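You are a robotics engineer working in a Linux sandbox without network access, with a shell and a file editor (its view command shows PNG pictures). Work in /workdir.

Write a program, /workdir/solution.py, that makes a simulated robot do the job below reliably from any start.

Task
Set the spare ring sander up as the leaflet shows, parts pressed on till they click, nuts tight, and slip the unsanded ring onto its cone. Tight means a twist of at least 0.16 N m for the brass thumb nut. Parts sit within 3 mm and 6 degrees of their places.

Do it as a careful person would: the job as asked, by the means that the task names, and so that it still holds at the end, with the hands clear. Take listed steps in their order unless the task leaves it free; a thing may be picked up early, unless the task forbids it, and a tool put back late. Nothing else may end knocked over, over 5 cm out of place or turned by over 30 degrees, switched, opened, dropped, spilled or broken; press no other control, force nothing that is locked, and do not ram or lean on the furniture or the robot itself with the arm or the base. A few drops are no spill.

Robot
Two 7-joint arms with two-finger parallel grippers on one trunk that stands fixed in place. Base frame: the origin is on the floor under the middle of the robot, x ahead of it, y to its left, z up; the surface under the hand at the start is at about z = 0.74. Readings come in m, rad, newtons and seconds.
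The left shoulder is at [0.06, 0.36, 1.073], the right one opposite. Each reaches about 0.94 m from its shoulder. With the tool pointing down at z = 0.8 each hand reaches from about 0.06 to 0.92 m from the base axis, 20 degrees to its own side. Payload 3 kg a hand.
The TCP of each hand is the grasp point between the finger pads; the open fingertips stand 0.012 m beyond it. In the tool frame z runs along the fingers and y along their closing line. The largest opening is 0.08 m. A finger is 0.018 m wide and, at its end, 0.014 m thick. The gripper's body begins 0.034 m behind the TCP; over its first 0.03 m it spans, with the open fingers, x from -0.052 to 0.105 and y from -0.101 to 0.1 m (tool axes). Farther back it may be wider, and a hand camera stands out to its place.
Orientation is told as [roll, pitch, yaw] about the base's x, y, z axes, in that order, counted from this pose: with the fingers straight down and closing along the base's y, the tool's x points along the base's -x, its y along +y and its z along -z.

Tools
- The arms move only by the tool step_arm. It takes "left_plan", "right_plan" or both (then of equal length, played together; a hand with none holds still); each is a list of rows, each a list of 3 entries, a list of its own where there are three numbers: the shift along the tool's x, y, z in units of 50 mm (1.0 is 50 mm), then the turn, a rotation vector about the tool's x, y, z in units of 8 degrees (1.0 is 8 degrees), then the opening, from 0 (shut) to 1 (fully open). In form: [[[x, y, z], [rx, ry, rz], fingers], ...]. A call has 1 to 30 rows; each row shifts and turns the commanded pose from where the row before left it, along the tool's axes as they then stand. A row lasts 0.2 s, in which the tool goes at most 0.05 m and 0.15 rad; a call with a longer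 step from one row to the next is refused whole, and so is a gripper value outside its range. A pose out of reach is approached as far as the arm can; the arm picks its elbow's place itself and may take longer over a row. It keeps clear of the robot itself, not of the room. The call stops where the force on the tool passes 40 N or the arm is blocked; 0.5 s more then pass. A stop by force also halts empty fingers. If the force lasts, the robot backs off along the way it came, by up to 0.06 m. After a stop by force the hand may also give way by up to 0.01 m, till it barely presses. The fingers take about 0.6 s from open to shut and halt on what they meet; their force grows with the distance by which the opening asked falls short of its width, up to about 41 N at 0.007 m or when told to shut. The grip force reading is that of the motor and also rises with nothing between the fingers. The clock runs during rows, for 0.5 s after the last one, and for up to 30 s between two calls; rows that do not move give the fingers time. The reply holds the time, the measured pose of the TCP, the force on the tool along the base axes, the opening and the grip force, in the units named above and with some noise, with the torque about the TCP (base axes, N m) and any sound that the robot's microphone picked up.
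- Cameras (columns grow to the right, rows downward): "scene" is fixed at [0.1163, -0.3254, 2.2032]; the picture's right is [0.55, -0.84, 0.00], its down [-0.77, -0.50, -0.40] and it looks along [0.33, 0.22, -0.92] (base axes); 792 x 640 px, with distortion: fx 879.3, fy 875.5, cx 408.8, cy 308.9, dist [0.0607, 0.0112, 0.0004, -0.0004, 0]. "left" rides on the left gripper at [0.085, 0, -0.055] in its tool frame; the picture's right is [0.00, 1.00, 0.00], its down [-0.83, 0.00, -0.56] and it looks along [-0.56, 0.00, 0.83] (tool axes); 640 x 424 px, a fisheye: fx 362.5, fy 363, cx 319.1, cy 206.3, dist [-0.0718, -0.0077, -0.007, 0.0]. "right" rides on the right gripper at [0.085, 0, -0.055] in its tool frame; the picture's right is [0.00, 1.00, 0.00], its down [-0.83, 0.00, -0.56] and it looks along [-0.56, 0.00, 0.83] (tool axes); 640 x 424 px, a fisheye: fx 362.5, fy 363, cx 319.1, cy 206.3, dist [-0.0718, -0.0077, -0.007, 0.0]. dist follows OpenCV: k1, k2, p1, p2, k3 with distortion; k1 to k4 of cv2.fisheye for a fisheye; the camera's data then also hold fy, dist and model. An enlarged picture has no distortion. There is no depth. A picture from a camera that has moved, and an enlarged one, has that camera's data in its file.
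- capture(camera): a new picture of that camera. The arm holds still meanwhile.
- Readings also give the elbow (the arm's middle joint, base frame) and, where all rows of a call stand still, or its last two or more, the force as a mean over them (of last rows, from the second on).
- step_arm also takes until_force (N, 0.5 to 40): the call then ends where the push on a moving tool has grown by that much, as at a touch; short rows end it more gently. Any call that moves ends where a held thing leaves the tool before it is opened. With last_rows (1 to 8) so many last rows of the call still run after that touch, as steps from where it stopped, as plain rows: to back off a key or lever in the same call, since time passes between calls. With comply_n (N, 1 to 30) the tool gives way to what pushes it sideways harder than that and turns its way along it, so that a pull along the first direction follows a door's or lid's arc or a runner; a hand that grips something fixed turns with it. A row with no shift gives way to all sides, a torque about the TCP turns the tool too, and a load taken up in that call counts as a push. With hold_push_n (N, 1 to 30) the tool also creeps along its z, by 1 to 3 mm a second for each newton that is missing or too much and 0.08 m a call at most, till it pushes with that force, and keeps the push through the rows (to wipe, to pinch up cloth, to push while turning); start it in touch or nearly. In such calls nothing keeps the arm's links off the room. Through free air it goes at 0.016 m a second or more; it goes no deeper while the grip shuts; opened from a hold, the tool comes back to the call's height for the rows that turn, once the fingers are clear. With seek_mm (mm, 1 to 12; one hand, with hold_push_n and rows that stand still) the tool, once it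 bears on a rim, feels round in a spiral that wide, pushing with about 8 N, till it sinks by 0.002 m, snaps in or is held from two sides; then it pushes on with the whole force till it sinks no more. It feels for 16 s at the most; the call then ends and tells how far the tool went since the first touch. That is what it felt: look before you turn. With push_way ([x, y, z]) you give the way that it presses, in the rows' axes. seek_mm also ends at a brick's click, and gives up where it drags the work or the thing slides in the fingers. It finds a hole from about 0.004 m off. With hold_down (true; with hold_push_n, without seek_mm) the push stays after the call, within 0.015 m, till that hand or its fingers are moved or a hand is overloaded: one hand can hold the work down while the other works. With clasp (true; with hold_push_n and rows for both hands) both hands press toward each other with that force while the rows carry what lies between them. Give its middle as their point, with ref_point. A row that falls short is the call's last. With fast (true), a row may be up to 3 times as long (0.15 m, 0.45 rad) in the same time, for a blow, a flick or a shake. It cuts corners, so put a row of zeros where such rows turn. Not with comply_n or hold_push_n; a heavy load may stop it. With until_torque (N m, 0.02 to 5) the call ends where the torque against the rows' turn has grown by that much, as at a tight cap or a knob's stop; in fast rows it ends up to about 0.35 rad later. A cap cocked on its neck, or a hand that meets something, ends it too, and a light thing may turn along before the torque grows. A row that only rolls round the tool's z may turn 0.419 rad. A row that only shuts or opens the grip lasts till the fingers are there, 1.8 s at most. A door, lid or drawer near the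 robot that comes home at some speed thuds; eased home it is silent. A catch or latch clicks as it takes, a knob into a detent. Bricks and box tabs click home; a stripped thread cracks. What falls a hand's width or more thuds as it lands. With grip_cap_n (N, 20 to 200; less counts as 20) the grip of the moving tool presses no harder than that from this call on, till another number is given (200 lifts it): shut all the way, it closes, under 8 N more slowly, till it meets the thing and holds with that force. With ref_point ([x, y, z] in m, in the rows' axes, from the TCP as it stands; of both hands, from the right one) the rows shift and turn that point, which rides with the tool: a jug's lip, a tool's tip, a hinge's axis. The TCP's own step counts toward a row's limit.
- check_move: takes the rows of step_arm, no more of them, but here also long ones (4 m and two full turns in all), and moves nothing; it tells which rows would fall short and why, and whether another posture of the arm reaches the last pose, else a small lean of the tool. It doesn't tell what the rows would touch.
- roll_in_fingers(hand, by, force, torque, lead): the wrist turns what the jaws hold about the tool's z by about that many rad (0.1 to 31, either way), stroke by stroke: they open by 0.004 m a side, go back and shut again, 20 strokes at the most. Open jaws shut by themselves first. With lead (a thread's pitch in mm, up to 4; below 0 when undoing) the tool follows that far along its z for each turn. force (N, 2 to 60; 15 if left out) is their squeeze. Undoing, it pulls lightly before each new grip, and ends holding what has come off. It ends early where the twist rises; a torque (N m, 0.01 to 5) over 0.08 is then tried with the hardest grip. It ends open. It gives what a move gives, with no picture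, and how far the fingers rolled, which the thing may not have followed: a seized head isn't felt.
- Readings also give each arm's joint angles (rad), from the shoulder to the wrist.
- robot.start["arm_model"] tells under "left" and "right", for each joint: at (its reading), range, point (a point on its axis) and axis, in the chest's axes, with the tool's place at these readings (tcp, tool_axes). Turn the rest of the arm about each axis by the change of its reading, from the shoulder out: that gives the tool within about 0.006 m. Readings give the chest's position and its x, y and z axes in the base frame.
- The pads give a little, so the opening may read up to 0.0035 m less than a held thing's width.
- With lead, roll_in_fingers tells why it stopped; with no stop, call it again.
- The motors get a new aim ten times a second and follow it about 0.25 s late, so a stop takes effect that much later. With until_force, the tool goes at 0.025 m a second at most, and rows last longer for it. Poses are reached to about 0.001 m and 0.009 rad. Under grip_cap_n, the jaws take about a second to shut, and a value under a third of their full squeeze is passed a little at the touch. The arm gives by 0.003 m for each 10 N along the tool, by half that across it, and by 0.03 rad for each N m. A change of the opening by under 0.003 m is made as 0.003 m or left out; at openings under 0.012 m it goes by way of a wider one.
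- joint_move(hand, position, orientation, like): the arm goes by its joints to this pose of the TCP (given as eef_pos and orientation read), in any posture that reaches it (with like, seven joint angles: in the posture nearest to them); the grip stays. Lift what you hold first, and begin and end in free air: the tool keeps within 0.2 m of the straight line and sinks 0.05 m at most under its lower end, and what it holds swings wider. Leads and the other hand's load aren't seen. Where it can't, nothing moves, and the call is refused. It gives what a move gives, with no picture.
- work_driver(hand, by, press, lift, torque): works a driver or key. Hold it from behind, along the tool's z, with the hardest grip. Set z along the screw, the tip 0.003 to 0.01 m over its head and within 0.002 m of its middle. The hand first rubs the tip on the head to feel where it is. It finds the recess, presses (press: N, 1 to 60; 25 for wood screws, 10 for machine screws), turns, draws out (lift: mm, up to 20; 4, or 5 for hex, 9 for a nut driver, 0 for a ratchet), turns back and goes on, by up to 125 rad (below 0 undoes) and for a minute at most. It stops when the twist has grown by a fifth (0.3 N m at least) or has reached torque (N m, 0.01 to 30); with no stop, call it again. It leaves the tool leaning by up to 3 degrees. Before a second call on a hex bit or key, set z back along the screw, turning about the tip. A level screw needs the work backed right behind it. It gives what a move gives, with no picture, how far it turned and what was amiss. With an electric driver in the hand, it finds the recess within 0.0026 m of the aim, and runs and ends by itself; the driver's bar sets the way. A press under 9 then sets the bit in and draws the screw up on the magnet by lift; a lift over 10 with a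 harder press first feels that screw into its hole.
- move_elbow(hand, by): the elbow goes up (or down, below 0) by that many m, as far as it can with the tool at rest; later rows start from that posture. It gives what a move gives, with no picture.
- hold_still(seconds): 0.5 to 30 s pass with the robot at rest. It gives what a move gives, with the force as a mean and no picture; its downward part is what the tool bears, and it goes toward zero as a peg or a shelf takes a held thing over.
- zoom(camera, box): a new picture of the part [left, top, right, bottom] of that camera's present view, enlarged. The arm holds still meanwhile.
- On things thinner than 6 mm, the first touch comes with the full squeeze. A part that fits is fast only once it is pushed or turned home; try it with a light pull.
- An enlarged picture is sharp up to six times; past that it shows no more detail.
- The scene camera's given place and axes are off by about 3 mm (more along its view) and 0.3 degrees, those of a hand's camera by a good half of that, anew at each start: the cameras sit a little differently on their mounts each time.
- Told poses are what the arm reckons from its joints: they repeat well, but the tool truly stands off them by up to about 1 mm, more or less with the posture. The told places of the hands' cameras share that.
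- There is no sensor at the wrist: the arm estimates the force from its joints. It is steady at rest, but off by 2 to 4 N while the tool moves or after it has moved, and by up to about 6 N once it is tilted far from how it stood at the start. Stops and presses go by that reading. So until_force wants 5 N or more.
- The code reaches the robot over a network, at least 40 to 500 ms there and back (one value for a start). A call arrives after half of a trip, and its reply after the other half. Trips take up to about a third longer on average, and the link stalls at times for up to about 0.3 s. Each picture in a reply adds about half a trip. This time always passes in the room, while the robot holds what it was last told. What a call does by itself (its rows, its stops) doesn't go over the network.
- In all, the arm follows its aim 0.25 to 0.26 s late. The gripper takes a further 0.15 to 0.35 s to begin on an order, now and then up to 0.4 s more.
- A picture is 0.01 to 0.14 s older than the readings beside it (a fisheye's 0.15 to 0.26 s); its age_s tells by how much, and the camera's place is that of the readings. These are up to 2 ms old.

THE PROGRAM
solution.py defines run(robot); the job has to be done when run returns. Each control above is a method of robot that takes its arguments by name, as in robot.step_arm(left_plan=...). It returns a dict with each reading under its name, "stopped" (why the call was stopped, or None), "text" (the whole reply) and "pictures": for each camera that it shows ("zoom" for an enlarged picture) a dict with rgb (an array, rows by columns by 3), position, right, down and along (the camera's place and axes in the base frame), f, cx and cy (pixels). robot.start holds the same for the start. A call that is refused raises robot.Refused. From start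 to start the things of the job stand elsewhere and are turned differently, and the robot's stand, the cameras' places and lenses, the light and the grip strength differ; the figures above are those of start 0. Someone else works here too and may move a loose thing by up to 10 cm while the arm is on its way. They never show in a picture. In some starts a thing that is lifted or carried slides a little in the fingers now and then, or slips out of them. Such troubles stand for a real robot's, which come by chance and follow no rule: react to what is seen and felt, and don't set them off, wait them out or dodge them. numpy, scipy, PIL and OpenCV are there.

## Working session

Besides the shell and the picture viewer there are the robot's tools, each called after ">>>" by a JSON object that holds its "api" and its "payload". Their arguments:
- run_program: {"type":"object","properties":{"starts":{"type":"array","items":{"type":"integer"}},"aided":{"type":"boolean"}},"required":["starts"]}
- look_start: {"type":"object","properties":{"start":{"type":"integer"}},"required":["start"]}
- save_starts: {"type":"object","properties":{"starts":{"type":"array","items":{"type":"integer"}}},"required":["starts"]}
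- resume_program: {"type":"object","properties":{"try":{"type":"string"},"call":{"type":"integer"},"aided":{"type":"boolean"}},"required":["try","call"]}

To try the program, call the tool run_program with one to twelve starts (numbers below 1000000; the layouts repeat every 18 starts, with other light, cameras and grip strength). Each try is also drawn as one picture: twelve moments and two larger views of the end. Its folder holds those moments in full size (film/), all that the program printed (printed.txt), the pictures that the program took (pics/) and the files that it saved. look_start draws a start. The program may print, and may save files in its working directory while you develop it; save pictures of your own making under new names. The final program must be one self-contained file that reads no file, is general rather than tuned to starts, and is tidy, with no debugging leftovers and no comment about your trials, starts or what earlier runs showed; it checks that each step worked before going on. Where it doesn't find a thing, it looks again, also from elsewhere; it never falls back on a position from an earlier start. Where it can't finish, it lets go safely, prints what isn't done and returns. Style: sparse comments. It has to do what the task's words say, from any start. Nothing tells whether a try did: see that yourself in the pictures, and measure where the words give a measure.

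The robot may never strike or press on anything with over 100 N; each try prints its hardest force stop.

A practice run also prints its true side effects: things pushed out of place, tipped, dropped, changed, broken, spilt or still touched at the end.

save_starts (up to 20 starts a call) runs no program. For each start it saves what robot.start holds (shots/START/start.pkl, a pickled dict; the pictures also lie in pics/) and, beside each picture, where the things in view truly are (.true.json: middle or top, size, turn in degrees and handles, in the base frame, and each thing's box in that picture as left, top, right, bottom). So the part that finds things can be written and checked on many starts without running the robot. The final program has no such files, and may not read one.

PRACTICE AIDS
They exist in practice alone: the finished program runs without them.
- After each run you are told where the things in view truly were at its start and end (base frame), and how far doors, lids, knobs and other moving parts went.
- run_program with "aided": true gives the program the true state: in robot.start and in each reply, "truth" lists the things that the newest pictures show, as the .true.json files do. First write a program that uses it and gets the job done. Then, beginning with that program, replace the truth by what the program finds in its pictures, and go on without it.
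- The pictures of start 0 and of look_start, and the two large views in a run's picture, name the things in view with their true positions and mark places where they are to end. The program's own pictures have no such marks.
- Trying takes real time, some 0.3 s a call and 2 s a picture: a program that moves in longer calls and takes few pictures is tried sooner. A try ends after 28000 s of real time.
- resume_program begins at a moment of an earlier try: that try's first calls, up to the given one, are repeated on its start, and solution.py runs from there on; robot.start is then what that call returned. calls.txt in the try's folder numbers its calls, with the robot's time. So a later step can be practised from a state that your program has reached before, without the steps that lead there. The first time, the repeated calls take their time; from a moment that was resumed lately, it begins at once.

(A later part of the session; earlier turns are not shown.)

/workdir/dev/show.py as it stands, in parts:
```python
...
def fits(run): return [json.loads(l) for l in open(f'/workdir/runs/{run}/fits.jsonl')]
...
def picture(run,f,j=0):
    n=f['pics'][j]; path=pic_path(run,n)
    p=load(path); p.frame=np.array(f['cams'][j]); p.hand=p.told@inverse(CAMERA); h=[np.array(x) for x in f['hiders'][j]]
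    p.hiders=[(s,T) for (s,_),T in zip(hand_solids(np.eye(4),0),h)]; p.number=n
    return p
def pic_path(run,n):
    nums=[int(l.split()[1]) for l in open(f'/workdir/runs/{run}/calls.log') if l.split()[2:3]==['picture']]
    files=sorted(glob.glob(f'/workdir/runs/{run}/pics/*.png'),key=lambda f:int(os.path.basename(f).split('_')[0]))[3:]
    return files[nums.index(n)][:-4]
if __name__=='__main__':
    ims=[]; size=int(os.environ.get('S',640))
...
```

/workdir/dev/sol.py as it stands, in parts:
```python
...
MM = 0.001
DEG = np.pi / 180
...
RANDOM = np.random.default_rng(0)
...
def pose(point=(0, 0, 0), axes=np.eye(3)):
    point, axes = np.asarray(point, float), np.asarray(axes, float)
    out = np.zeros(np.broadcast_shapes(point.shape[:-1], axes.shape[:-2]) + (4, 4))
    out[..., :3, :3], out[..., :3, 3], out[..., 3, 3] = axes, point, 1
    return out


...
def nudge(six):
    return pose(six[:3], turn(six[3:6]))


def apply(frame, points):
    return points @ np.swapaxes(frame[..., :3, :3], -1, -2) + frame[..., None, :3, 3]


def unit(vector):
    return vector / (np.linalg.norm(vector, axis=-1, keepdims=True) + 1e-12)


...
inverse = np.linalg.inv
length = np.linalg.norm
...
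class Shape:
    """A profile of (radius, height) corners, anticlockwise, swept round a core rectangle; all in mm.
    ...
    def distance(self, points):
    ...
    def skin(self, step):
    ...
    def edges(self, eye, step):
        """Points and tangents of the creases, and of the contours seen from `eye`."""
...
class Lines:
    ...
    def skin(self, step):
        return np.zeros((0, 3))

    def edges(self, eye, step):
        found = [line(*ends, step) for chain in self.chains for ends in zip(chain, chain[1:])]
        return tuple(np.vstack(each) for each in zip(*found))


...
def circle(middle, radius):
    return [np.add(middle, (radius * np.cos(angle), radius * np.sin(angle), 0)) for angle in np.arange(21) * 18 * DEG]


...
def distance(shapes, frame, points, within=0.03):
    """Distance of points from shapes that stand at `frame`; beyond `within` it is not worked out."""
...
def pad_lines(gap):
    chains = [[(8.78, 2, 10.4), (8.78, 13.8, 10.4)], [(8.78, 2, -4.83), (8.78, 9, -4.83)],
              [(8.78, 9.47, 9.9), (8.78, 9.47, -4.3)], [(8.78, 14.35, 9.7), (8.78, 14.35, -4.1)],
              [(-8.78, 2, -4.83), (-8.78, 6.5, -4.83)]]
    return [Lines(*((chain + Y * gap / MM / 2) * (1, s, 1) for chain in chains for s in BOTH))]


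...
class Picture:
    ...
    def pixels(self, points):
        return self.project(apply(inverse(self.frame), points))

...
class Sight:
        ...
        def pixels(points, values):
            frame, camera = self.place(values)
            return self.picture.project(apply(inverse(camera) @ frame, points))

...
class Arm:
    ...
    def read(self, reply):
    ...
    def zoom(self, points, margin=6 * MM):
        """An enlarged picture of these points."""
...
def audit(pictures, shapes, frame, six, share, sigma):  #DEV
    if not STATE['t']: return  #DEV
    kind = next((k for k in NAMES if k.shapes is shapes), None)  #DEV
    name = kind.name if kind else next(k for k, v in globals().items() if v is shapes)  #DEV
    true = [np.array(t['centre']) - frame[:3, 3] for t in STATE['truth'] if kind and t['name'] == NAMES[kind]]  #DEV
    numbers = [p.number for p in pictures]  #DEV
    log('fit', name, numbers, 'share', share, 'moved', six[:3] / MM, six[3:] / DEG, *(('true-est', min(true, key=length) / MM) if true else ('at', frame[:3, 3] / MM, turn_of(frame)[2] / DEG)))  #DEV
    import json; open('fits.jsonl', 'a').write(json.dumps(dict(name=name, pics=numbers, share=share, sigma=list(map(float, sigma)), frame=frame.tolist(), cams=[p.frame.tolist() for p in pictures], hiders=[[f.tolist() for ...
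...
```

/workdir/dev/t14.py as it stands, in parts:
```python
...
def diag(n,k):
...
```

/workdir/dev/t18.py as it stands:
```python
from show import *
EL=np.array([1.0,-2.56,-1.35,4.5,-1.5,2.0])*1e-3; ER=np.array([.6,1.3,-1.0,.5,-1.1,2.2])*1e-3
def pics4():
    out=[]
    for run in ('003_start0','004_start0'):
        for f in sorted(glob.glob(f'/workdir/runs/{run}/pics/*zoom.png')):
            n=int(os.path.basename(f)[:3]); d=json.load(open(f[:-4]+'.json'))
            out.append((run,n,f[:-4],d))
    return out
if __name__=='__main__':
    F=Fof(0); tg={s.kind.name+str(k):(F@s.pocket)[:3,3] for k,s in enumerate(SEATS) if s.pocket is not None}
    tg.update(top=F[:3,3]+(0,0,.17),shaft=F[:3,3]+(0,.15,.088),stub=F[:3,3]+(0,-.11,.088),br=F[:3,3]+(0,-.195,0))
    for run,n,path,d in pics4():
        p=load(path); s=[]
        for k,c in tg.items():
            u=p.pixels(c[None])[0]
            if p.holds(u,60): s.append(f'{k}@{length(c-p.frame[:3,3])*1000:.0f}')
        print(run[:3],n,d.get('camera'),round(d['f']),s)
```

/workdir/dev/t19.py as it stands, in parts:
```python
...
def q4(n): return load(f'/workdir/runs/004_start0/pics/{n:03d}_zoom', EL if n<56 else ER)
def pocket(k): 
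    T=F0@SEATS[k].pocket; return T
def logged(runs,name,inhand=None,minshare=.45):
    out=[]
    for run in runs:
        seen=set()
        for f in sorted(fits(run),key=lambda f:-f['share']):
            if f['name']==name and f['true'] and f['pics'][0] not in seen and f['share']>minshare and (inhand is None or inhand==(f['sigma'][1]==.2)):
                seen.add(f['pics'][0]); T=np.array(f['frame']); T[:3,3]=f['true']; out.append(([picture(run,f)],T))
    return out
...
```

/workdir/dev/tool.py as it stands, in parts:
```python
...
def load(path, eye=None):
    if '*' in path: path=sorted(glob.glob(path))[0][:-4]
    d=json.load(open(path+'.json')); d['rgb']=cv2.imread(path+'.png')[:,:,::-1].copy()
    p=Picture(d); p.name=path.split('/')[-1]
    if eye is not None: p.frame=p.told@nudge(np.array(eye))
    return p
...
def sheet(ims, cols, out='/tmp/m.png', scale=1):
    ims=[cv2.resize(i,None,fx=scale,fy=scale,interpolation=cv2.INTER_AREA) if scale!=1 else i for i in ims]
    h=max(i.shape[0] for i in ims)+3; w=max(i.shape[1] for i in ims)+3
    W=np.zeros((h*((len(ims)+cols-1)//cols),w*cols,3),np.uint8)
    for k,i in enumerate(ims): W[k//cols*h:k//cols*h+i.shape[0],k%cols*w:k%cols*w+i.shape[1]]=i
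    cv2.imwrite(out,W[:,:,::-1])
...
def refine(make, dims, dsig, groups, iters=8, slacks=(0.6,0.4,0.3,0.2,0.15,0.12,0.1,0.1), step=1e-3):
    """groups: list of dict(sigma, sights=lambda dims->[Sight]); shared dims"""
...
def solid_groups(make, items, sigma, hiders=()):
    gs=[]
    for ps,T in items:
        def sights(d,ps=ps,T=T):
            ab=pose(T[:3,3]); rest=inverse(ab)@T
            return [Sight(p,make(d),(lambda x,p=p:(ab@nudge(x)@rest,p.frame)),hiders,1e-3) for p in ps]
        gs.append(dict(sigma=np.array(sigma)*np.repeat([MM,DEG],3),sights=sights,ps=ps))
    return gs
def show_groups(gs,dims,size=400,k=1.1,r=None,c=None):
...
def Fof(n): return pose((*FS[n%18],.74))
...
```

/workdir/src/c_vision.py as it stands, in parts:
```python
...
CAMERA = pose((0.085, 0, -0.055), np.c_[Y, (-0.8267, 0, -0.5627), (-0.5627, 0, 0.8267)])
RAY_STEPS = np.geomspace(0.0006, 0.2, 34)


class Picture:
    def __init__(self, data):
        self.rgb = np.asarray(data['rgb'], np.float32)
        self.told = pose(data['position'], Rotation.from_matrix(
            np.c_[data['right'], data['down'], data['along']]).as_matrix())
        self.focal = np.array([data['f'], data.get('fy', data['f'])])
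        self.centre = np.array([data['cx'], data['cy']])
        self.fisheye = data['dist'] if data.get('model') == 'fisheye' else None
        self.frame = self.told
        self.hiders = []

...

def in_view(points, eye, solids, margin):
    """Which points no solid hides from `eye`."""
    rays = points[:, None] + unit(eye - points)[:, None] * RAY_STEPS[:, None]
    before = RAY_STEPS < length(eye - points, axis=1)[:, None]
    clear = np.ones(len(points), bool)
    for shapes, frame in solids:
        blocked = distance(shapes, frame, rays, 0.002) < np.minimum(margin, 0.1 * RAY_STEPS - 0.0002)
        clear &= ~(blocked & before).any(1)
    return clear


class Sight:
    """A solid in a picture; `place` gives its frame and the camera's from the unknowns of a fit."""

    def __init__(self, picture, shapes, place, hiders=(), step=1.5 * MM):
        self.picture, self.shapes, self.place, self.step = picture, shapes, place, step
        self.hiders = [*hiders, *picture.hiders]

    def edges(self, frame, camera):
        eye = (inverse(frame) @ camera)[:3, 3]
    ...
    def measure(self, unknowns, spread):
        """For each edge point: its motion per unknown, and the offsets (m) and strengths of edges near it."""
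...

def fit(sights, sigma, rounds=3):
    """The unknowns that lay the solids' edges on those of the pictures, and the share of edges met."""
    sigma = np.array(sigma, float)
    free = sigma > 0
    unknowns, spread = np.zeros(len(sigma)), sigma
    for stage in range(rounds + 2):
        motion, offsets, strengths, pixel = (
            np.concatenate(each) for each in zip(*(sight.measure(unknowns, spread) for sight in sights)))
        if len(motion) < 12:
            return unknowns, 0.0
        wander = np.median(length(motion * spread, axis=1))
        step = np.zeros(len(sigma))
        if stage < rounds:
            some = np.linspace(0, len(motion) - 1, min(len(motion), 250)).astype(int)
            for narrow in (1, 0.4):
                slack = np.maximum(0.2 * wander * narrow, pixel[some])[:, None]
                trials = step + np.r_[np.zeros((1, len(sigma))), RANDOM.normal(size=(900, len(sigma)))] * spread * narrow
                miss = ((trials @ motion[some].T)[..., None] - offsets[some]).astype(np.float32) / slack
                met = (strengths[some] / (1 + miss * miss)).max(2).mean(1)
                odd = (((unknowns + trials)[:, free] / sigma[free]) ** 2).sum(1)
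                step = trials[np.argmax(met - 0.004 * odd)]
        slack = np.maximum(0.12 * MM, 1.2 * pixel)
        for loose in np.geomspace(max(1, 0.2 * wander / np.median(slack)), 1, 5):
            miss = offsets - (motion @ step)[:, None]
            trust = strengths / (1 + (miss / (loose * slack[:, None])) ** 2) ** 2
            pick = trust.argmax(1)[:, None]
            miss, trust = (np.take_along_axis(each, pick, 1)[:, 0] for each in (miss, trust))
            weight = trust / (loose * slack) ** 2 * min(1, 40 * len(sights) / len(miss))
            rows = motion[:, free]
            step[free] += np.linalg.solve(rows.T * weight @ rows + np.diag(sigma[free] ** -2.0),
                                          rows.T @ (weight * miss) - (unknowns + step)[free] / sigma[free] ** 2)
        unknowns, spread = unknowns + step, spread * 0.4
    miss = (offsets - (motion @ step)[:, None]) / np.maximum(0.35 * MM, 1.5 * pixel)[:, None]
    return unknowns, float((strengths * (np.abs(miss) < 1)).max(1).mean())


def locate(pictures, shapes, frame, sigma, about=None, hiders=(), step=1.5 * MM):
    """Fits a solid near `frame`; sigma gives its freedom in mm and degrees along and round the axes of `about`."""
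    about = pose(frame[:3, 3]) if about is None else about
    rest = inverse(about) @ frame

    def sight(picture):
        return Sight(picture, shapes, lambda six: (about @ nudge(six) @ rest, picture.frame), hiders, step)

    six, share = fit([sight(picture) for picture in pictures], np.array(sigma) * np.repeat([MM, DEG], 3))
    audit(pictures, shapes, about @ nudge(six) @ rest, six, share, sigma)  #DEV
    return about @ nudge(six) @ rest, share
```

```bash
cd /workdir/runs && grep -h " eye " 013_start*/log.txt | awk '{print $NF}' | sort | tr '\n' ' '; echo; cd ../dev; cat > t23.py <<'E'
from show import *
for n in (0,1,2,3,4,5,6,7,12,13,16,17):
    run=f'013_start{n}'; out=[]
    for f in fits(run):
        if f['name'] in ('TOP','STUDS','SHAFT','STUB','BRACKETS') or (f['name']=='MOTOR' and f['sigma'][0]==4):
            T=np.array(f['frame']); out.append(f"{f['name'][:4]}{f['pics'][0]}({f['share']:.2f}):"+','.join(f'{x:.1f}' for x in (T-Fof(n))[:3,3]/MM))
    print(n,' '.join(out))
E
python t23.py; ls ../runs/013_start1/pics | head -20; rm -f /tmp/m.png; python - <<'E'
from tool import *
fs=sorted(glob.glob('/workdir/runs/013_start1/pics/*zoom.png'))[:3]+sorted(glob.glob('/workdir/runs/013_start5/pics/*zoom.png'))[3:6]
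sheet([cv2.imread(f)[:,:,::-1] for f in fs],3,scale=.6)
E
```

```text
0.39 0.43 0.45 0.94 0.95 0.97 0.97 0.97 0.97 0.98 0.98 0.98 0.98 0.98 0.98 0.98 0.98 0.98 0.98 0.98 0.98 0.98 0.98 0.98 0.99 
0 MOTO10(0.62):0.0,-0.9,-0.2 TOP25(0.70):0.5,-0.9,1.0 TOP58(0.72):0.4,0.1,0.9 STUD106(0.62):0.6,0.0,-0.3 SHAF165(0.65):1.3,-0.6,-1.1 BRAC373(0.58):-0.7,-0.5,-1.4 STUB392(0.73):-0.6,-0.4,-0.9
1 MOTO10(0.49):-0.7,-1.1,0.5 TOP31(0.52):-0.2,-0.8,-1.0
2 MOTO10(0.58):-2.2,0.5,-0.1 TOP25(0.55):-0.6,-0.5,-1.3 STUD68(0.63):0.5,2.0,-0.4 SHAF102(0.79):-0.9,1.2,-1.4 BRAC338(0.57):1.0,0.6,-1.1 STUB357(0.73):0.6,0.3,-0.9
3 MOTO10(0.63):-1.5,-0.7,-0.2 TOP24(0.62):-0.4,0.5,0.9 TOP57(0.66):0.1,0.6,-0.2 STUD156(0.54):0.3,0.7,1.4 STUD188(0.57):-0.6,-0.2,0.4 SHAF220(0.69):0.1,-0.1,-0.9 BRAC309(0.47):-0.3,0.2,-2.2 STUB328(0.71):-0.2,-0.3,-1.3 STUB465(0.69):-0.5,0.7,-0.5
4 MOTO10(0.63):-0.7,-0.4,0.1 TOP24(0.63):0.4,0.8,0.6 TOP58(0.60):1.3,0.9,-0.3 TOP98(0.68):1.0,1.7,-0.5 TOP117(0.61):0.7,0.3,-0.4 STUD137(0.53):-0.3,1.4,0.3 STUD171(0.51):1.4,0.4,-0.0 SHAF205(0.73):0.8,1.6,-1.1 BRAC369(0.54):1.5,0.3,-1.1 STUB388(0.78):0.9,0.1,-0.8
5 MOTO10(0.58):0.1,-0.7,0.2 TOP24(0.46):2.1,0.3,1.7 TOP101(0.63):0.6,0.6,1.2 STUD132(0.57):1.5,-0.3,2.1 SHAF196(0.72):0.9,0.0,-0.3 BRAC307(0.37):2.1,-2.6,3.0 STUB327(0.69):-3.4,-3.8,2.3
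6 MOTO10(0.61):-1.5,-2.3,-0.2 TOP25(0.59):0.3,-1.1,-0.5 TOP72(0.54):0.3,-1.1,0.8 TOP113(0.70):0.0,0.6,-0.9 STUD144(0.66):1.2,0.8,0.0 SHAF205(0.67):-0.1,0.3,-1.1 BRAC426(0.58):0.9,-0.3,-1.5 STUB445(0.71):0.5,-0.2,-1.4
7 MOTO10(0.68):-0.3,-0.5,-0.1 TOP25(0.62):0.2,-0.8,1.2 TOP60(0.52):0.6,-0.4,0.7 TOP100(0.70):0.7,1.0,0.8 STUD161(0.50):1.4,0.1,1.4 STUD196(0.58):0.1,-1.6,0.2 SHAF249(0.72):0.9,0.5,-0.1 BRAC452(0.62):0.4,-0.3,-1.3 STUB471(0.73):-0.3,-0.4,-1.5
12 MOTO10(0.59):0.0,-0.8,-0.3 TOP24(0.54):0.3,-1.1,-0.6 TOP71(0.63):0.9,-1.2,-0.5 STUD199(0.54):1.8,0.1,1.5 STUD236(0.52):0.8,-0.7,0.4 SHAF270(0.73):0.8,-0.3,-0.7 BRAC492(0.54):0.7,-1.1,-1.7 STUB511(0.73):-0.2,-0.7,-1.9
13 MOTO10(0.68):-1.2,0.2,-0.6 TOP24(0.64):-0.1,1.0,-0.0 TOP72(0.57):-0.2,-0.1,0.9 TOP108(0.71):-0.3,1.8,0.5 STUD165(0.62):-0.0,1.6,-0.9 STUD200(0.53):0.9,0.5,1.0 SHAF233(0.78):-0.3,0.9,-0.7 BRAC314(0.59):0.5,-0.3,-0.7 STUB333(0.70):0.2,-0.6,-0.3
16 MOTO10(0.62):-1.8,-0.4,0.1 TOP24(0.66):-0.6,0.3,-0.5 TOP58(0.53):-0.4,-0.8,0.2 TOP86(0.65):-0.2,-0.2,0.4 STUD115(0.52):-0.0,-0.1,0.7 STUD146(0.51):-0.1,-1.2,0.7 SHAF212(0.56):-0.6,-0.5,-0.8 BRAC293(0.58):0.1,-0.8,-2.4 STUB317(0.73):0.5,-1.2,-0.6
17 MOTO10(0.57):-0.6,-0.9,0.2 TOP24(0.63):-0.8,0.6,0.3
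000_left.json
000_left.png
000_right.json
000_right.png
000_scene.json
000_scene.png
006_zoom.json
006_zoom.png
009_zoom.json
009_zoom.png
010_zoom.json
010_zoom.png
011_left.json
011_left.png
017_zoom.json
017_zoom.png
020_zoom.json
020_zoom.png
021_zoom.json
021_zoom.png
```

View /tmp/m.png

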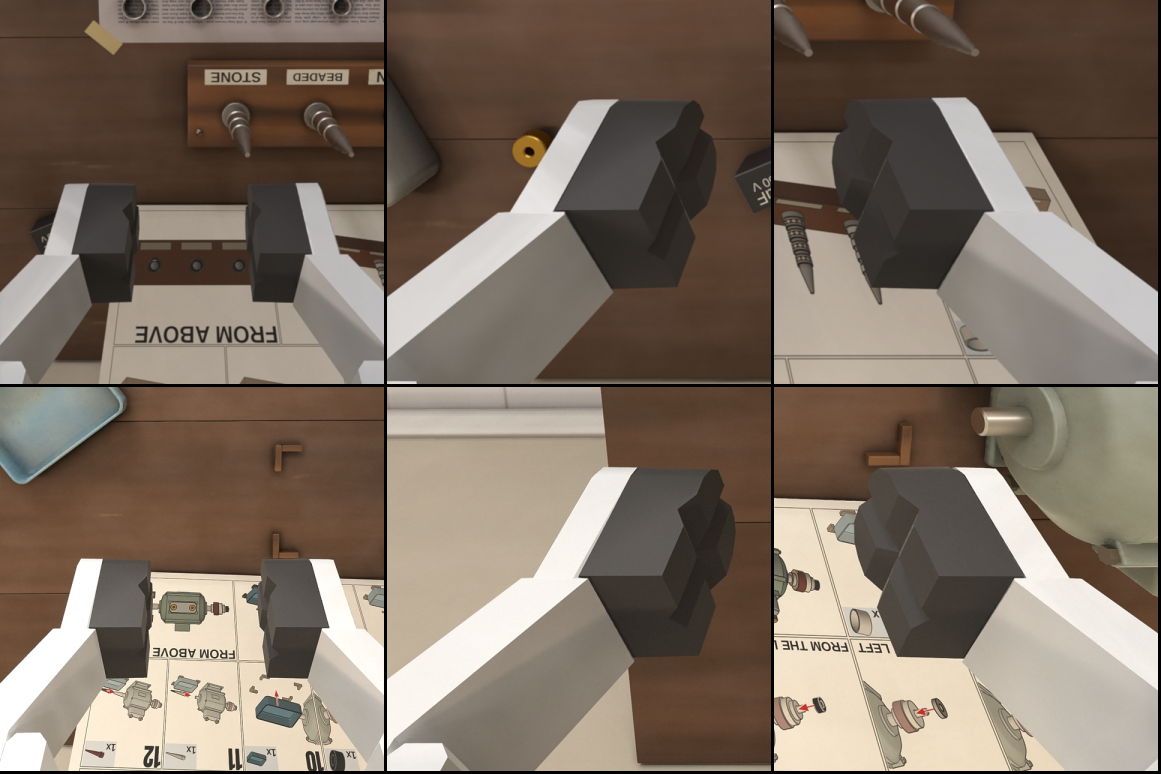

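```bash
cd /workdir && cp -r src src_013 && python - <<'E'
import re
p='src/c_vision.py'; s=open(p).read()
old=s[s.index('def in_view('):s.index('class Sight:')]
new='''def in_view(points, eye, solids, margin):
    """Which points no solid hides from `eye`, or comes within `margin` of hiding."""
    ways, spans = unit(eye - points), length(eye - points, axis=1)
    gone, clear = np.full(len(points), 0.6 * MM), np.ones(len(points), bool)
    while (going := np.flatnonzero(clear & (gone < np.minimum(spans, 0.25)))).size:
        steps = gone[going, None] * (1 + 0.1 * np.arange(4))
        rays = points[going, None] + ways[going, None] * steps[..., None]
        room = np.full(steps.shape, 0.03)
        for shapes, frame in solids:
            room = np.minimum(room, distance(shapes, frame, rays))
        clear[going] = ((room > np.minimum(margin, 0.1 * steps - 0.2 * MM)) | (steps > spans[going, None])).all(1)
        gone[going] = steps[:, -1] + np.maximum(room[:, -1], 0.7 * MM)
    return clear


'''
new='''def in_view(points, eye, solids, margin):
    """Which points no solid hides from `eye`, or comes within `margin` of hiding."""
    ways, spans = unit(eye - points), length(eye - points, axis=1)
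    gone, clear = np.full(len(points), 0.6 * MM), np.ones(len(points), bool)
    while (going := np.flatnonzero(clear & (gone < np.minimum(spans, 0.25)))).size:
        ahead = points[going] + ways[going] * gone[going, None]
        room = np.full(len(going), 0.03)
        for shapes, frame in solids:
            room = np.minimum(room, distance(shapes, frame, ahead))
        clear[going] = room > np.minimum(margin, 0.1 * gone[going] - 0.2 * MM)
        gone[going] += np.maximum(room + 0.5 * MM, np.minimum(0.4 * gone[going], 2 * MM))
    return clear


'''
s=s.replace(old,new).replace("RAY_STEPS = np.geomspace(0.0006, 0.2, 34)\n","")
old=s[s.index('def locate('):]
new='''def locate(pictures, shapes, frame, sigma, about=None, hiders=(), step=1.5 * MM):
    """Fits a solid near `frame`; sigma gives its freedom in mm and degrees along and round the axes of `about`.

    Its size is left a little free, as edges never lie quite where they seem to."""
    about = pose(frame[:3, 3]) if about is None else about
    rest = inverse(about) @ frame
    points = skin(shapes, 0.02)
    middle, half = (points.mean(0), np.ptp(points, axis=0) / 2) if len(points) else (0 * Z, np.ones(3))

    def place(values):
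        swell = values[6:] / half
        return about @ nudge(values) @ rest @ pose(-middle * swell, np.diag(1 + swell))

    def sight(picture):
        return Sight(picture, shapes, lambda values: (place(values), picture.frame), hiders, step)

    values, share = fit([sight(picture) for picture in pictures], np.r_[sigma, [BLUR] * 3] * np.repeat([MM, DEG, MM], 3))
    audit(pictures, shapes, about @ nudge(values) @ rest, values, share, sigma)  #DEV
    return about @ nudge(values) @ rest, share
'''
s=s.replace(old,new).replace("\n\nclass Picture:","BLUR = 0.15\n\n\nclass Picture:",1)
open(p,'w').write(s)
E
sed -n 1,12p src/c_vision.py; cd dev; cat > t24.py <<'E'
"""eye calibration offline"""
from show import *
def eye_sights(run,arm):
    fs=sorted(glob.glob(f'/workdir/runs/{run}/pics/*zoom.png'))
    calls=[l.split() for l in open(f'/workdir/runs/{run}/calls.log')]
    out=[]; 
    for k,c in enumerate(calls):
        if c[2] in 'lr' and 'op' in c: last=c
        if c[2]=='picture':
            path=pic_path(run,int(c[1]))
            if 'zoom' in path and last[2]==arm and float(c[0])<40:
                p=load(path); p.hand=None
                out.append((p,float(last[last.index('op')+1])*MM))
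    return out[:3]
def hand_of(p,run):
    return p.told@inverse(CAMERA)
if __name__=='__main__':
  for n in (1,5,0,2,3,4,6,7,12,13,16,17):
    for arm in 'lr':
        ps=eye_sights(f'013_start{n}',arm)
        sights=[Sight(p,pad_lines(g),lambda six:(np.eye(4),CAMERA@nudge(six)),step=.7*MM) for p,g in ps]
        res=[]
        t=time.time()
        for k in range(4):
            six,share=fit(sights,[1.8*MM,1.8*MM,3*MM]+[.2*DEG]*3); res.append((share,six))
        print(n,arm,[round(r[0],2) for r in res],(max(res,key=lambda r:r[0])[1]*1000).round(1),round((time.time()-t)/4,2))
E
python t24.py
```

```text
# ---------------------------------------------------------------- pictures

CAMERA = pose((0.085, 0, -0.055), np.c_[Y, (-0.8267, 0, -0.5627), (-0.5627, 0, 0.8267)])
BLUR = 0.15


class Picture:
    def __init__(self, data):
        self.rgb = np.asarray(data['rgb'], np.float32)
        self.told = pose(data['position'], Rotation.from_matrix(
1 l [0.34, 0.97, 0.34, 0.45] [ 0.4 -2.5  4.8  1.2 -1.9  2.4] 0.12
1 r [0.97, 0.97, 0.97, 0.97] [ 1.4  1.2  4.8  3.  -1.  -1.4] 0.12
5 l [0.98, 0.98, 0.98, 0.98] [-1.5 -0.9  1.4  1.5  0.6  1.3] 0.12
5 r [0.57, 0.98, 0.98, 0.98] [-2.7  0.1  5.4  1.4 -1.9  1.1] 0.12
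0 l [0.98, 0.98, 0.98, 0.98] [ 1.1 -2.5 -1.4  5.1 -1.9  2.2] 0.12
0 r [0.98, 0.98, 0.98, 0.98] [ 0.6  1.2 -1.1  0.5 -0.9  2.1] 0.12
2 l [0.95, 0.95, 0.95, 0.95] [ 0.6 -0.1  2.4  0.8 -2.5 -1.4] 0.12
2 r [0.97, 0.97, 0.97, 0.97] [-0.2 -0.5  2.3  1.1 -0.1  0.2] 0.12
3 l [0.98, 0.98, 0.98, 0.98] [ 1.  -1.3 -0.4  0.4  0.8  1. ] 0.12
3 r [0.97, 0.97, 0.97, 0.97] [-0.9  1.  -0.7 -0.2 -2.2  0.9] 0.12
4 l [0.98, 0.98, 0.98, 0.98] [ 0.9  0.7 -0.3  1.1 -1.8  0.1] 0.12
4 r [0.98, 0.98, 0.98, 0.98] [ 0.2 -1.  -0.7  1.6  0.2  2.9] 0.13
6 l [0.98, 0.98, 0.98, 0.98] [-0.7  1.8  1.3  2.4  0.2  0.9] 0.12
6 r [0.98, 0.98, 0.98, 0.98] [-0.2  1.7  2.5  2.9 -0.5 -3.3] 0.12
7 l [0.98, 0.98, 0.98, 0.98] [ 0.3  1.  -0.1  1.6 -0.4  1.2] 0.12
7 r [0.98, 0.98, 0.98, 0.98] [-1.5  0.8  2.1  3.1  0.4  1.8] 0.12
12 l [0.98, 0.98, 0.98, 0.98] [-0.6 -0.1  1.3  4.  -1.3  1.9] 0.12
12 r [0.98, 0.98, 0.98, 0.98] [ 1.1  0.6  0.1  1.9 -3.   2.7] 0.13
13 l [0.99, 0.99, 0.99, 0.99] [-0.8 -0.3 -0.8  2.   0.6  4.4] 0.13
13 r [0.98, 0.98, 0.98, 0.98] [-1.6 -1.5  0.8  0.9  0.1  0.8] 0.12
16 l [0.98, 0.98, 0.98, 0.98] [-0.3 -0.3  2.3  1.5 -0.1 -2.5] 0.12
16 r [0.98, 0.98, 0.98, 0.98] [-0.  -1.6 -3.   1.7 -0.3  0.8] 0.12
17 l [0.94, 0.94, 0.94, 0.94] [ 0.4  1.1 -2.1  1.6  0.7  2.5] 0.12
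17 r [0.97, 0.97, 0.97, 0.97] [-0.8  0.3  1.  -0.5  1.6  0.4] 0.12
```

```bash
cd /workdir && python - <<'E'
p='src/c_vision.py'; s=open(p).read()
old=s[s.index('def fit('):s.index('def locate(')]
new='''def fit(sights, sigma, rounds=3):
    """The unknowns that lay the solids' edges on those of the pictures, and the share of edges met."""
    sigma = np.array(sigma, float)
    stiffness = np.maximum(sigma, 1e-9) ** -2.0
    unknowns, spread = np.zeros(len(sigma)), sigma
    for stage in range(rounds + 1):
        motion, offsets, strengths, pixel = (
            np.concatenate(each) for each in zip(*(sight.measure(unknowns, spread) for sight in sights)))
        if len(motion) < 12:
            return unknowns, 0.0
        wander, fine = np.median(length(motion * spread, axis=1)), np.maximum(0.12 * MM, 1.2 * pixel)

        def best(steps, slack, count, every=1):
            miss = ((steps @ motion[::every].T)[..., None] - offsets[::every]) / slack[::every, None]
            met = (strengths[::every] / (1 + miss.astype(np.float32) ** 2)).max(2).mean(1)
            return steps[np.argsort(0.004 * (unknowns + steps) ** 2 @ stiffness - met)[:count]]

        steps = np.zeros((1, len(sigma)))
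        if stage < rounds:
            trials = RANDOM.normal(size=(1200, len(sigma))) * spread
            steps = np.r_[steps, best(trials, np.maximum(0.2 * wander, pixel), 20, len(motion) // 200 + 1)]
        for loose in np.geomspace(max(1, 0.3 * wander / np.median(fine)), 1, 7):
            miss = offsets - (steps @ motion.T)[..., None]
            trust = strengths / (1 + (miss / (loose * fine[:, None])) ** 2) ** 2
            pick = trust.argmax(2)[..., None]
            miss, trust = (np.take_along_axis(each, pick, 2)[..., 0] for each in (miss, trust))
            weight = trust / (loose * fine) ** 2 * min(1, 40 * len(sights) / len(motion))
            steps += np.linalg.solve(motion.T * weight[:, None] @ motion + np.diag(stiffness),
                                     ((weight * miss) @ motion - (unknowns + steps) * stiffness)[..., None])[..., 0]
        step = best(steps, 1.5 * fine, 1)[0]
        unknowns, spread = unknowns + step, spread * 0.4
    miss = (offsets - (motion @ step)[:, None]) / np.maximum(0.35 * MM, 1.5 * pixel)[:, None]
    return unknowns, float((strengths * (np.abs(miss) < 1)).max(1).mean())


'''
s=s.replace(old,new); open(p,'w').write(s)
E
cd dev; python t24.py | cut -c1-90 | head -8; rm -f /tmp/m.png; cat > t25.py <<'E'
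from show import *
for n in (0,3,4,6,7,12,13,16):
    print(n,[(f['pics'][0],'H' if f['sigma'][1]==.2 else 'R' if f['sigma'][0]==3 else 'P' if f['sigma'][0]==.7 else 'I',round(f['share'],2)) for f in fits(f'013_start{n}') if f['name']=='steel taper'][:12])
E
python t25.py
```

```text
1 l [0.97, 0.97, 0.97, 0.97] [ 0.4 -2.5  4.8  1.2 -1.9  2.4] 0.07
1 r [0.97, 0.97, 0.97, 0.97] [ 1.4  1.2  4.8  3.1 -1.  -1.4] 0.07
5 l [0.98, 0.98, 0.98, 0.98] [-1.5 -0.9  1.4  1.5  0.6  1.3] 0.06
5 r [0.98, 0.98, 0.98, 0.98] [-2.7  0.1  5.4  1.4 -1.9  1.1] 0.07
0 l [0.98, 0.98, 0.98, 0.98] [ 1.1 -2.5 -1.4  5.1 -1.9  2.2] 0.06
0 r [0.98, 0.98, 0.98, 0.98] [ 0.6  1.2 -1.1  0.5 -0.9  2.1] 0.07
2 l [0.95, 0.95, 0.95, 0.95] [ 0.6 -0.1  2.4  0.8 -2.5 -1.4] 0.07
2 r [0.97, 0.97, 0.97, 0.97] [-0.2 -0.5  2.3  1.1 -0.1  0.2] 0.07
0 [(396, 'R', 0.87), (402, 'H', 0.63), (408, 'H', 0.79), (410, 'H', 0.78), (414, 'H', 0.63), (416, 'H', 0.79), (422, 'H', 0.79), (425, 'H', 0.77), (432, 'R', 0.81), (438, 'H', 0.81), (446, 'H', 0.8), (448, 'H', 0.77)]
3 [(332, 'R', 0.8), (338, 'H', 0.8), (343, 'H', 0.77), (345, 'H', 0.77), (353, 'H', 0.77), (355, 'H', 0.8), (360, 'H', 0.8), (363, 'H', 0.71), (370, 'R', 0.79), (376, 'H', 0.82), (381, 'H', 0.78), (383, 'H', 0.77)]
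4 [(392, 'R', 0.92), (398, 'H', 0.84), (403, 'H', 0.84), (405, 'H', 0.84), (410, 'H', 0.85), (412, 'H', 0.88), (417, 'H', 0.86), (420, 'H', 0.71)]
6 [(449, 'R', 0.88), (455, 'H', 0.83), (462, 'H', 0.8), (464, 'H', 0.84), (470, 'H', 0.82), (472, 'H', 0.84), (477, 'H', 0.79), (480, 'H', 0.85), (487, 'R', 0.81), (489, 'R', 0.84), (495, 'H', 0.76), (501, 'H', 0.72)]
7 [(475, 'R', 0.84), (481, 'H', 0.7), (488, 'I', 0.43), (488, 'I', 0.58)]
12 [(515, 'R', 0.85), (521, 'H', 0.66), (528, 'H', 0.74), (530, 'H', 0.78), (536, 'H', 0.78), (538, 'H', 0.79), (546, 'H', 0.46), (549, 'H', 0.5), (556, 'R', 0.78), (562, 'H', 0.78), (567, 'H', 0.84), (569, 'H', 0.78)]
13 [(337, 'R', 0.89), (343, 'H', 0.85), (349, 'H', 0.82), (351, 'H', 0.81), (359, 'H', 0.84), (361, 'H', 0.81), (369, 'H', 0.83), (372, 'H', 0.76), (379, 'R', 0.81), (381, 'R', 0.82), (387, 'H', 0.78), (392, 'H', 0.74)]
16 [(321, 'R', 0.82), (327, 'H', 0.82), (337, 'H', 0.86), (339, 'H', 0.88), (346, 'H', 0.87), (348, 'H', 0.87), (354, 'H', 0.84), (357, 'H', 0.81), (363, 'R', 0.83), (365, 'R', 0.86), (371, 'H', 0.88), (377, 'H', 0.86)]
```

```bash
cd /workdir/dev && rm -f /tmp/m.png && STEP=0.003 python show.py 013_start4 392 398 013_start0 402 013_start13 343
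```

```text
(no output)
```

View /tmp/m.png

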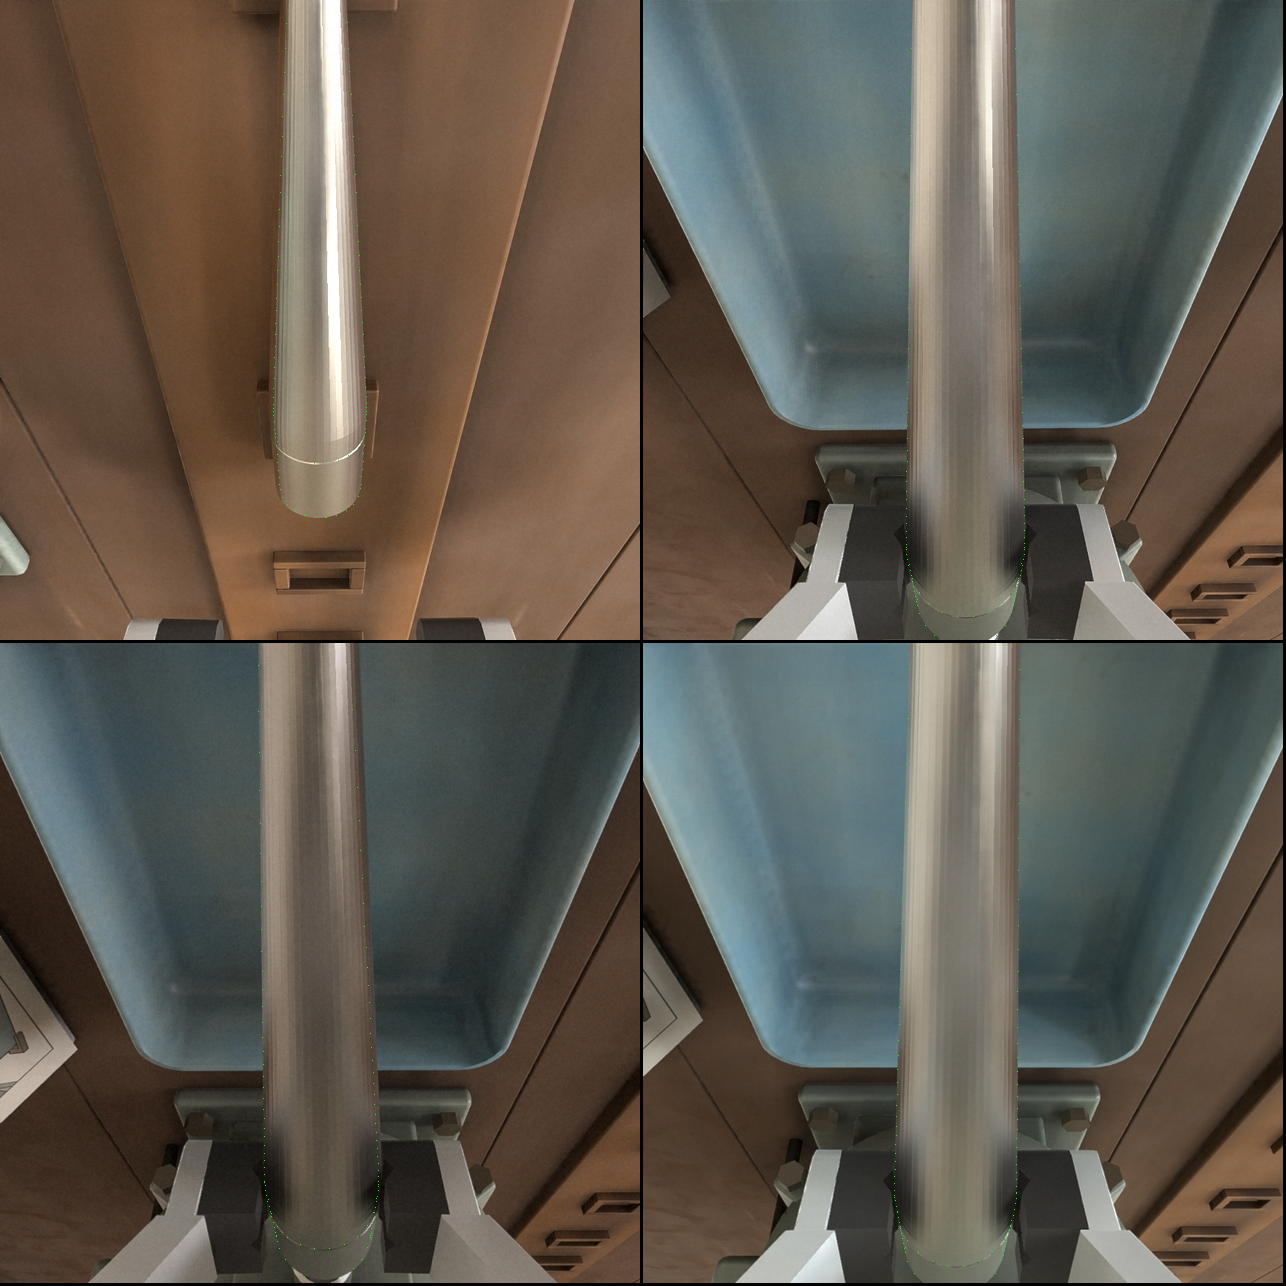

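```bash
cd /workdir/dev && grep -h "gripped" ../runs/013_start*/log.txt | awk '{a[$5]=a[$5]" "$3} END{for(k in a) print k":"substr(a[k],1,120)}'; cat > t26.py <<'E'
from t19 import *
R13=[f'013_start{n}' for n in (0,2,3,4,6,7,12,13,16)]
def taper(d): return [Shape([(8,-67.5,-0.5),(d[0],-67.5,-0.5),(d[1],d[2]),(d[3],d[4]),(0,d[4]),(0,-43),(8,-43)])]
def items(name,inhand,most=2):
    out=[]
    for run in R13:
        out+=logged([run],name,inhand,.6)[:most]
    return out
if __name__=='__main__':
    it=items('steel taper',True)
    for ps,T in it: ps[0].hiders=ps[0].hiders
    rack=[]
    for run in R13:
        f=next(f for f in fits(run) if f['name']=='steel taper'); T=np.array(f['frame']); T[:3,3]=f['true']; rack.append(([picture(run,f)],T)); print((T-Fof(int(run[9:])))[:3,3]*1000,end=' ')
    rack.append(([q4(65)],pocket(10)))
    for label,I,sg in (('hand',it,(.6,.6,.6,2,.3,1)),('rack',rack,(1,.8,.5,.5,.3,1))):
        gs=solid_groups(taper,I,sg) 
        for g in gs: g['x'],g['q']=fit(g['sights']([11.5,11.5,-45,1.5,67.5]),g['sigma'])
        d=refine(taper,[11.5,11.5,-45,1.5,67.5],[.5,.5,.7,.5,.3],gs)
        print(label,np.array([np.r_[g['x'][:3]/MM,g['x'][3:]/DEG] for g in gs]).mean(0),np.array([np.r_[g['x'][:3]/MM,g['x'][3:]/DEG] for g in gs]).std(0))
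        if label=='hand': ims=show_groups(gs[:1],d,None)
        else: ims+=show_groups(gs[2:3]+gs[-1:],d,None)
    ims=[ims[0][:,160:480],ims[1][:,160:480],ims[2]]
    cv2.imwrite('/tmp/m.png',np.hstack(ims)[:,:,::-1])
E
rm -f /tmp/m.png; python t26.py
```

```text
32.0: 32.0 32.0 32.0 31.8
21.7: 21.6 22.4 21.8 22.4 21.8 22.2 22.2 21.6 22.3 22.1 22.0 22.4 21.7 22.2 22.1 21.6 21.4 21.8 22.4 21.5
22.3: 21.6 21.5 21.4 21.3 21.2 21.2 21.4 21.4 21.2 21.5
2.80: 3.00 3.00 3.10 2.90 3.10 3.00 3.00 3.10 3.00 3.00
33.9: 32.7 32.7 32.7 32.7 32.8 32.8 32.9 32.6 32.8 32.8 32.8 32.8 32.8 32.8 32.8 32.6 32.6 32.6 32.9 32.5
53.8: 52.4 52.1 52.3 52.3 52.4 52.3 52.2 52.7 52.2 52.5
46.8: 47.0 46.9 47.2 47.0 47.0 47.1 47.1 47.0 47.0 47.0 47.0 46.9
26.0: 25.9 26.1 26.1 26.1 26.1 25.9 26.0 26.0 26.0 25.9 26.0 26.0 26.0
40.0: 39.2 39.9 40.2 39.4 39.4 40.1 0.00 39.3 40.0 40.0 40.0 40.0
28.6: 27.5 27.7 27.6 27.7 27.4 27.4 27.5 27.4 27.8
24.0: 22.7 23.0 22.4 23.1 23.0 23.0 22.6 22.6 23.1 22.7 22.7 22.6 22.4 22.9 22.9 23.0 22.4 22.5 22.9
25.9: 24.3 24.8 24.6 24.7 24.6 24.6 24.6 24.5 24.7 24.6 24.6
27.0: 25.9 26.1 26.2 26.2 26.3 26.3 26.0 26.6 26.5 26.3 26.2 26.0
47.9: 46.2 46.5 46.4 46.3 46.2 46.5 46.4 46.3 46.4 46.4
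[-175.  -77.   20.] [-175.  -77.   20.] [-175.  -77.   20.] [-175.  -77.   20.] [-175.  -77.   20.] [-175.  -77.   20.] [-175.  -77.   20.] [-175.  -77.   20.] [-175.  -77.   20.] dims [11.6, 11.54, -44.86, 1.6, 67.5] met 0.617
hand [ 0.15 -0.06 -0.09 -0.92 -0.01  0.04] [0.45 0.32 0.34 0.84 0.02 0.22]
dims [11.45, 11.6, -44.97, 1.44, 67.47] met 0.685
rack [-0.22 -1.15 -0.54 -0.57  0.   -0.46] [0.35 0.32 0.22 0.22 0.   0.1 ]
```

View /tmp/m.png

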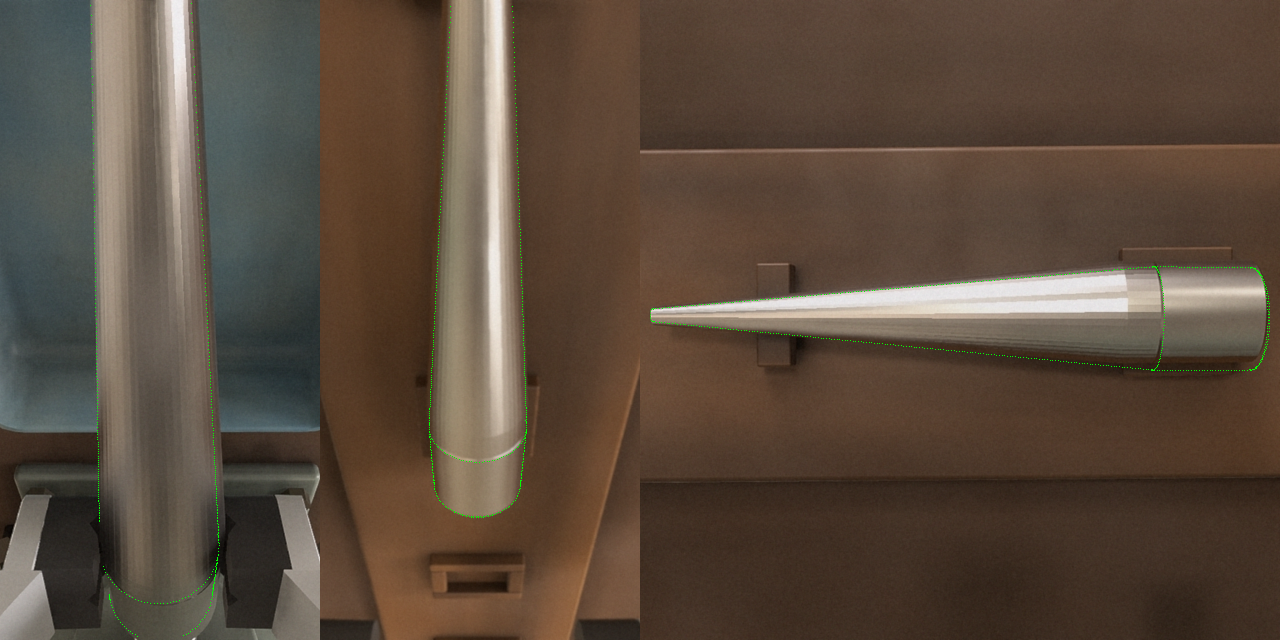

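```bash
cd /workdir/dev && cat > t27.py <<'E'
from t26 import *
def taper(d): return [Shape([(8,-67.5,-0.5),(d[0],-67.5,-0.5),(d[0],d[2]),(d[1],d[2]-.01),(d[1],d[5],1.0),(d[3],d[4]),(0,d[4]),(0,-43),(8,-43)])]
d0=[11.0,11.5,-45,1.5,67.5,-39]
it=items('steel taper',True)
rack=[]
for run in R13:
    f=next(f for f in fits(run) if f['name']=='steel taper'); T=np.array(f['frame']); T[:3,3]=f['true']; rack.append(([picture(run,f)],T))
rack.append(([q4(65)],pocket(10)))
ims=[]
for label,I,sg in (('hand',it,(.5,.5,.5,1.5,.3,1)),('rack',rack,(1,.8,.5,.5,.3,1))):
    gs=solid_groups(taper,I,sg) 
    for g in gs: g['x'],g['q']=fit(g['sights'](d0),g['sigma'])
    d=refine(taper,d0,[.5,.5,.7,.5,.3,2],gs)
    A=np.array([np.r_[g['x'][:3]/MM,g['x'][3:]/DEG] for g in gs]); print(label,A.mean(0),A.std(0))
    for g in (gs[0],gs[4]) if label=='hand' else (gs[2],gs[-1]):
        s=g['sights'](d)[0]; T,cam=s.place(g['x']); p=s.picture; s.step=.002
        k=3; im=cv2.resize(np.clip((p.rgb/255)**.6*255,0,255).astype(np.uint8),None,fx=k,fy=k,interpolation=cv2.INTER_CUBIC)
        for u in p.pixels(apply(T,s.edges(T,cam)[0])): cv2.circle(im,(int(u[0]*k+1),int(u[1]*k+1)),1,(0,255,0),-1)
        c=(p.pixels(apply(T,np.array([[0,0,-.045]])))[0]*k).astype(int); x0=int(np.clip(c[0]-300,0,1920-600)); y0=int(np.clip(c[1]-300,0,1920-520))
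        ims.append(im[y0:y0+520,x0:x0+600])
sheet(ims,2)
E
rm -f /tmp/m.png; python t27.py
```

```text
dims [11.25, 11.61, -44.39, 1.59, 67.5, -39.52] met 0.643
hand [ 0.03  0.   -0.09 -0.62 -0.01 -0.01] [0.41 0.3  0.23 0.62 0.05 0.16]
dims [11.45, 11.44, -45.25, 1.21, 67.31, -38.26] met 0.718
rack [-0.12 -1.14 -0.58 -0.56  0.   -0.45] [0.35 0.32 0.32 0.19 0.   0.23]
```

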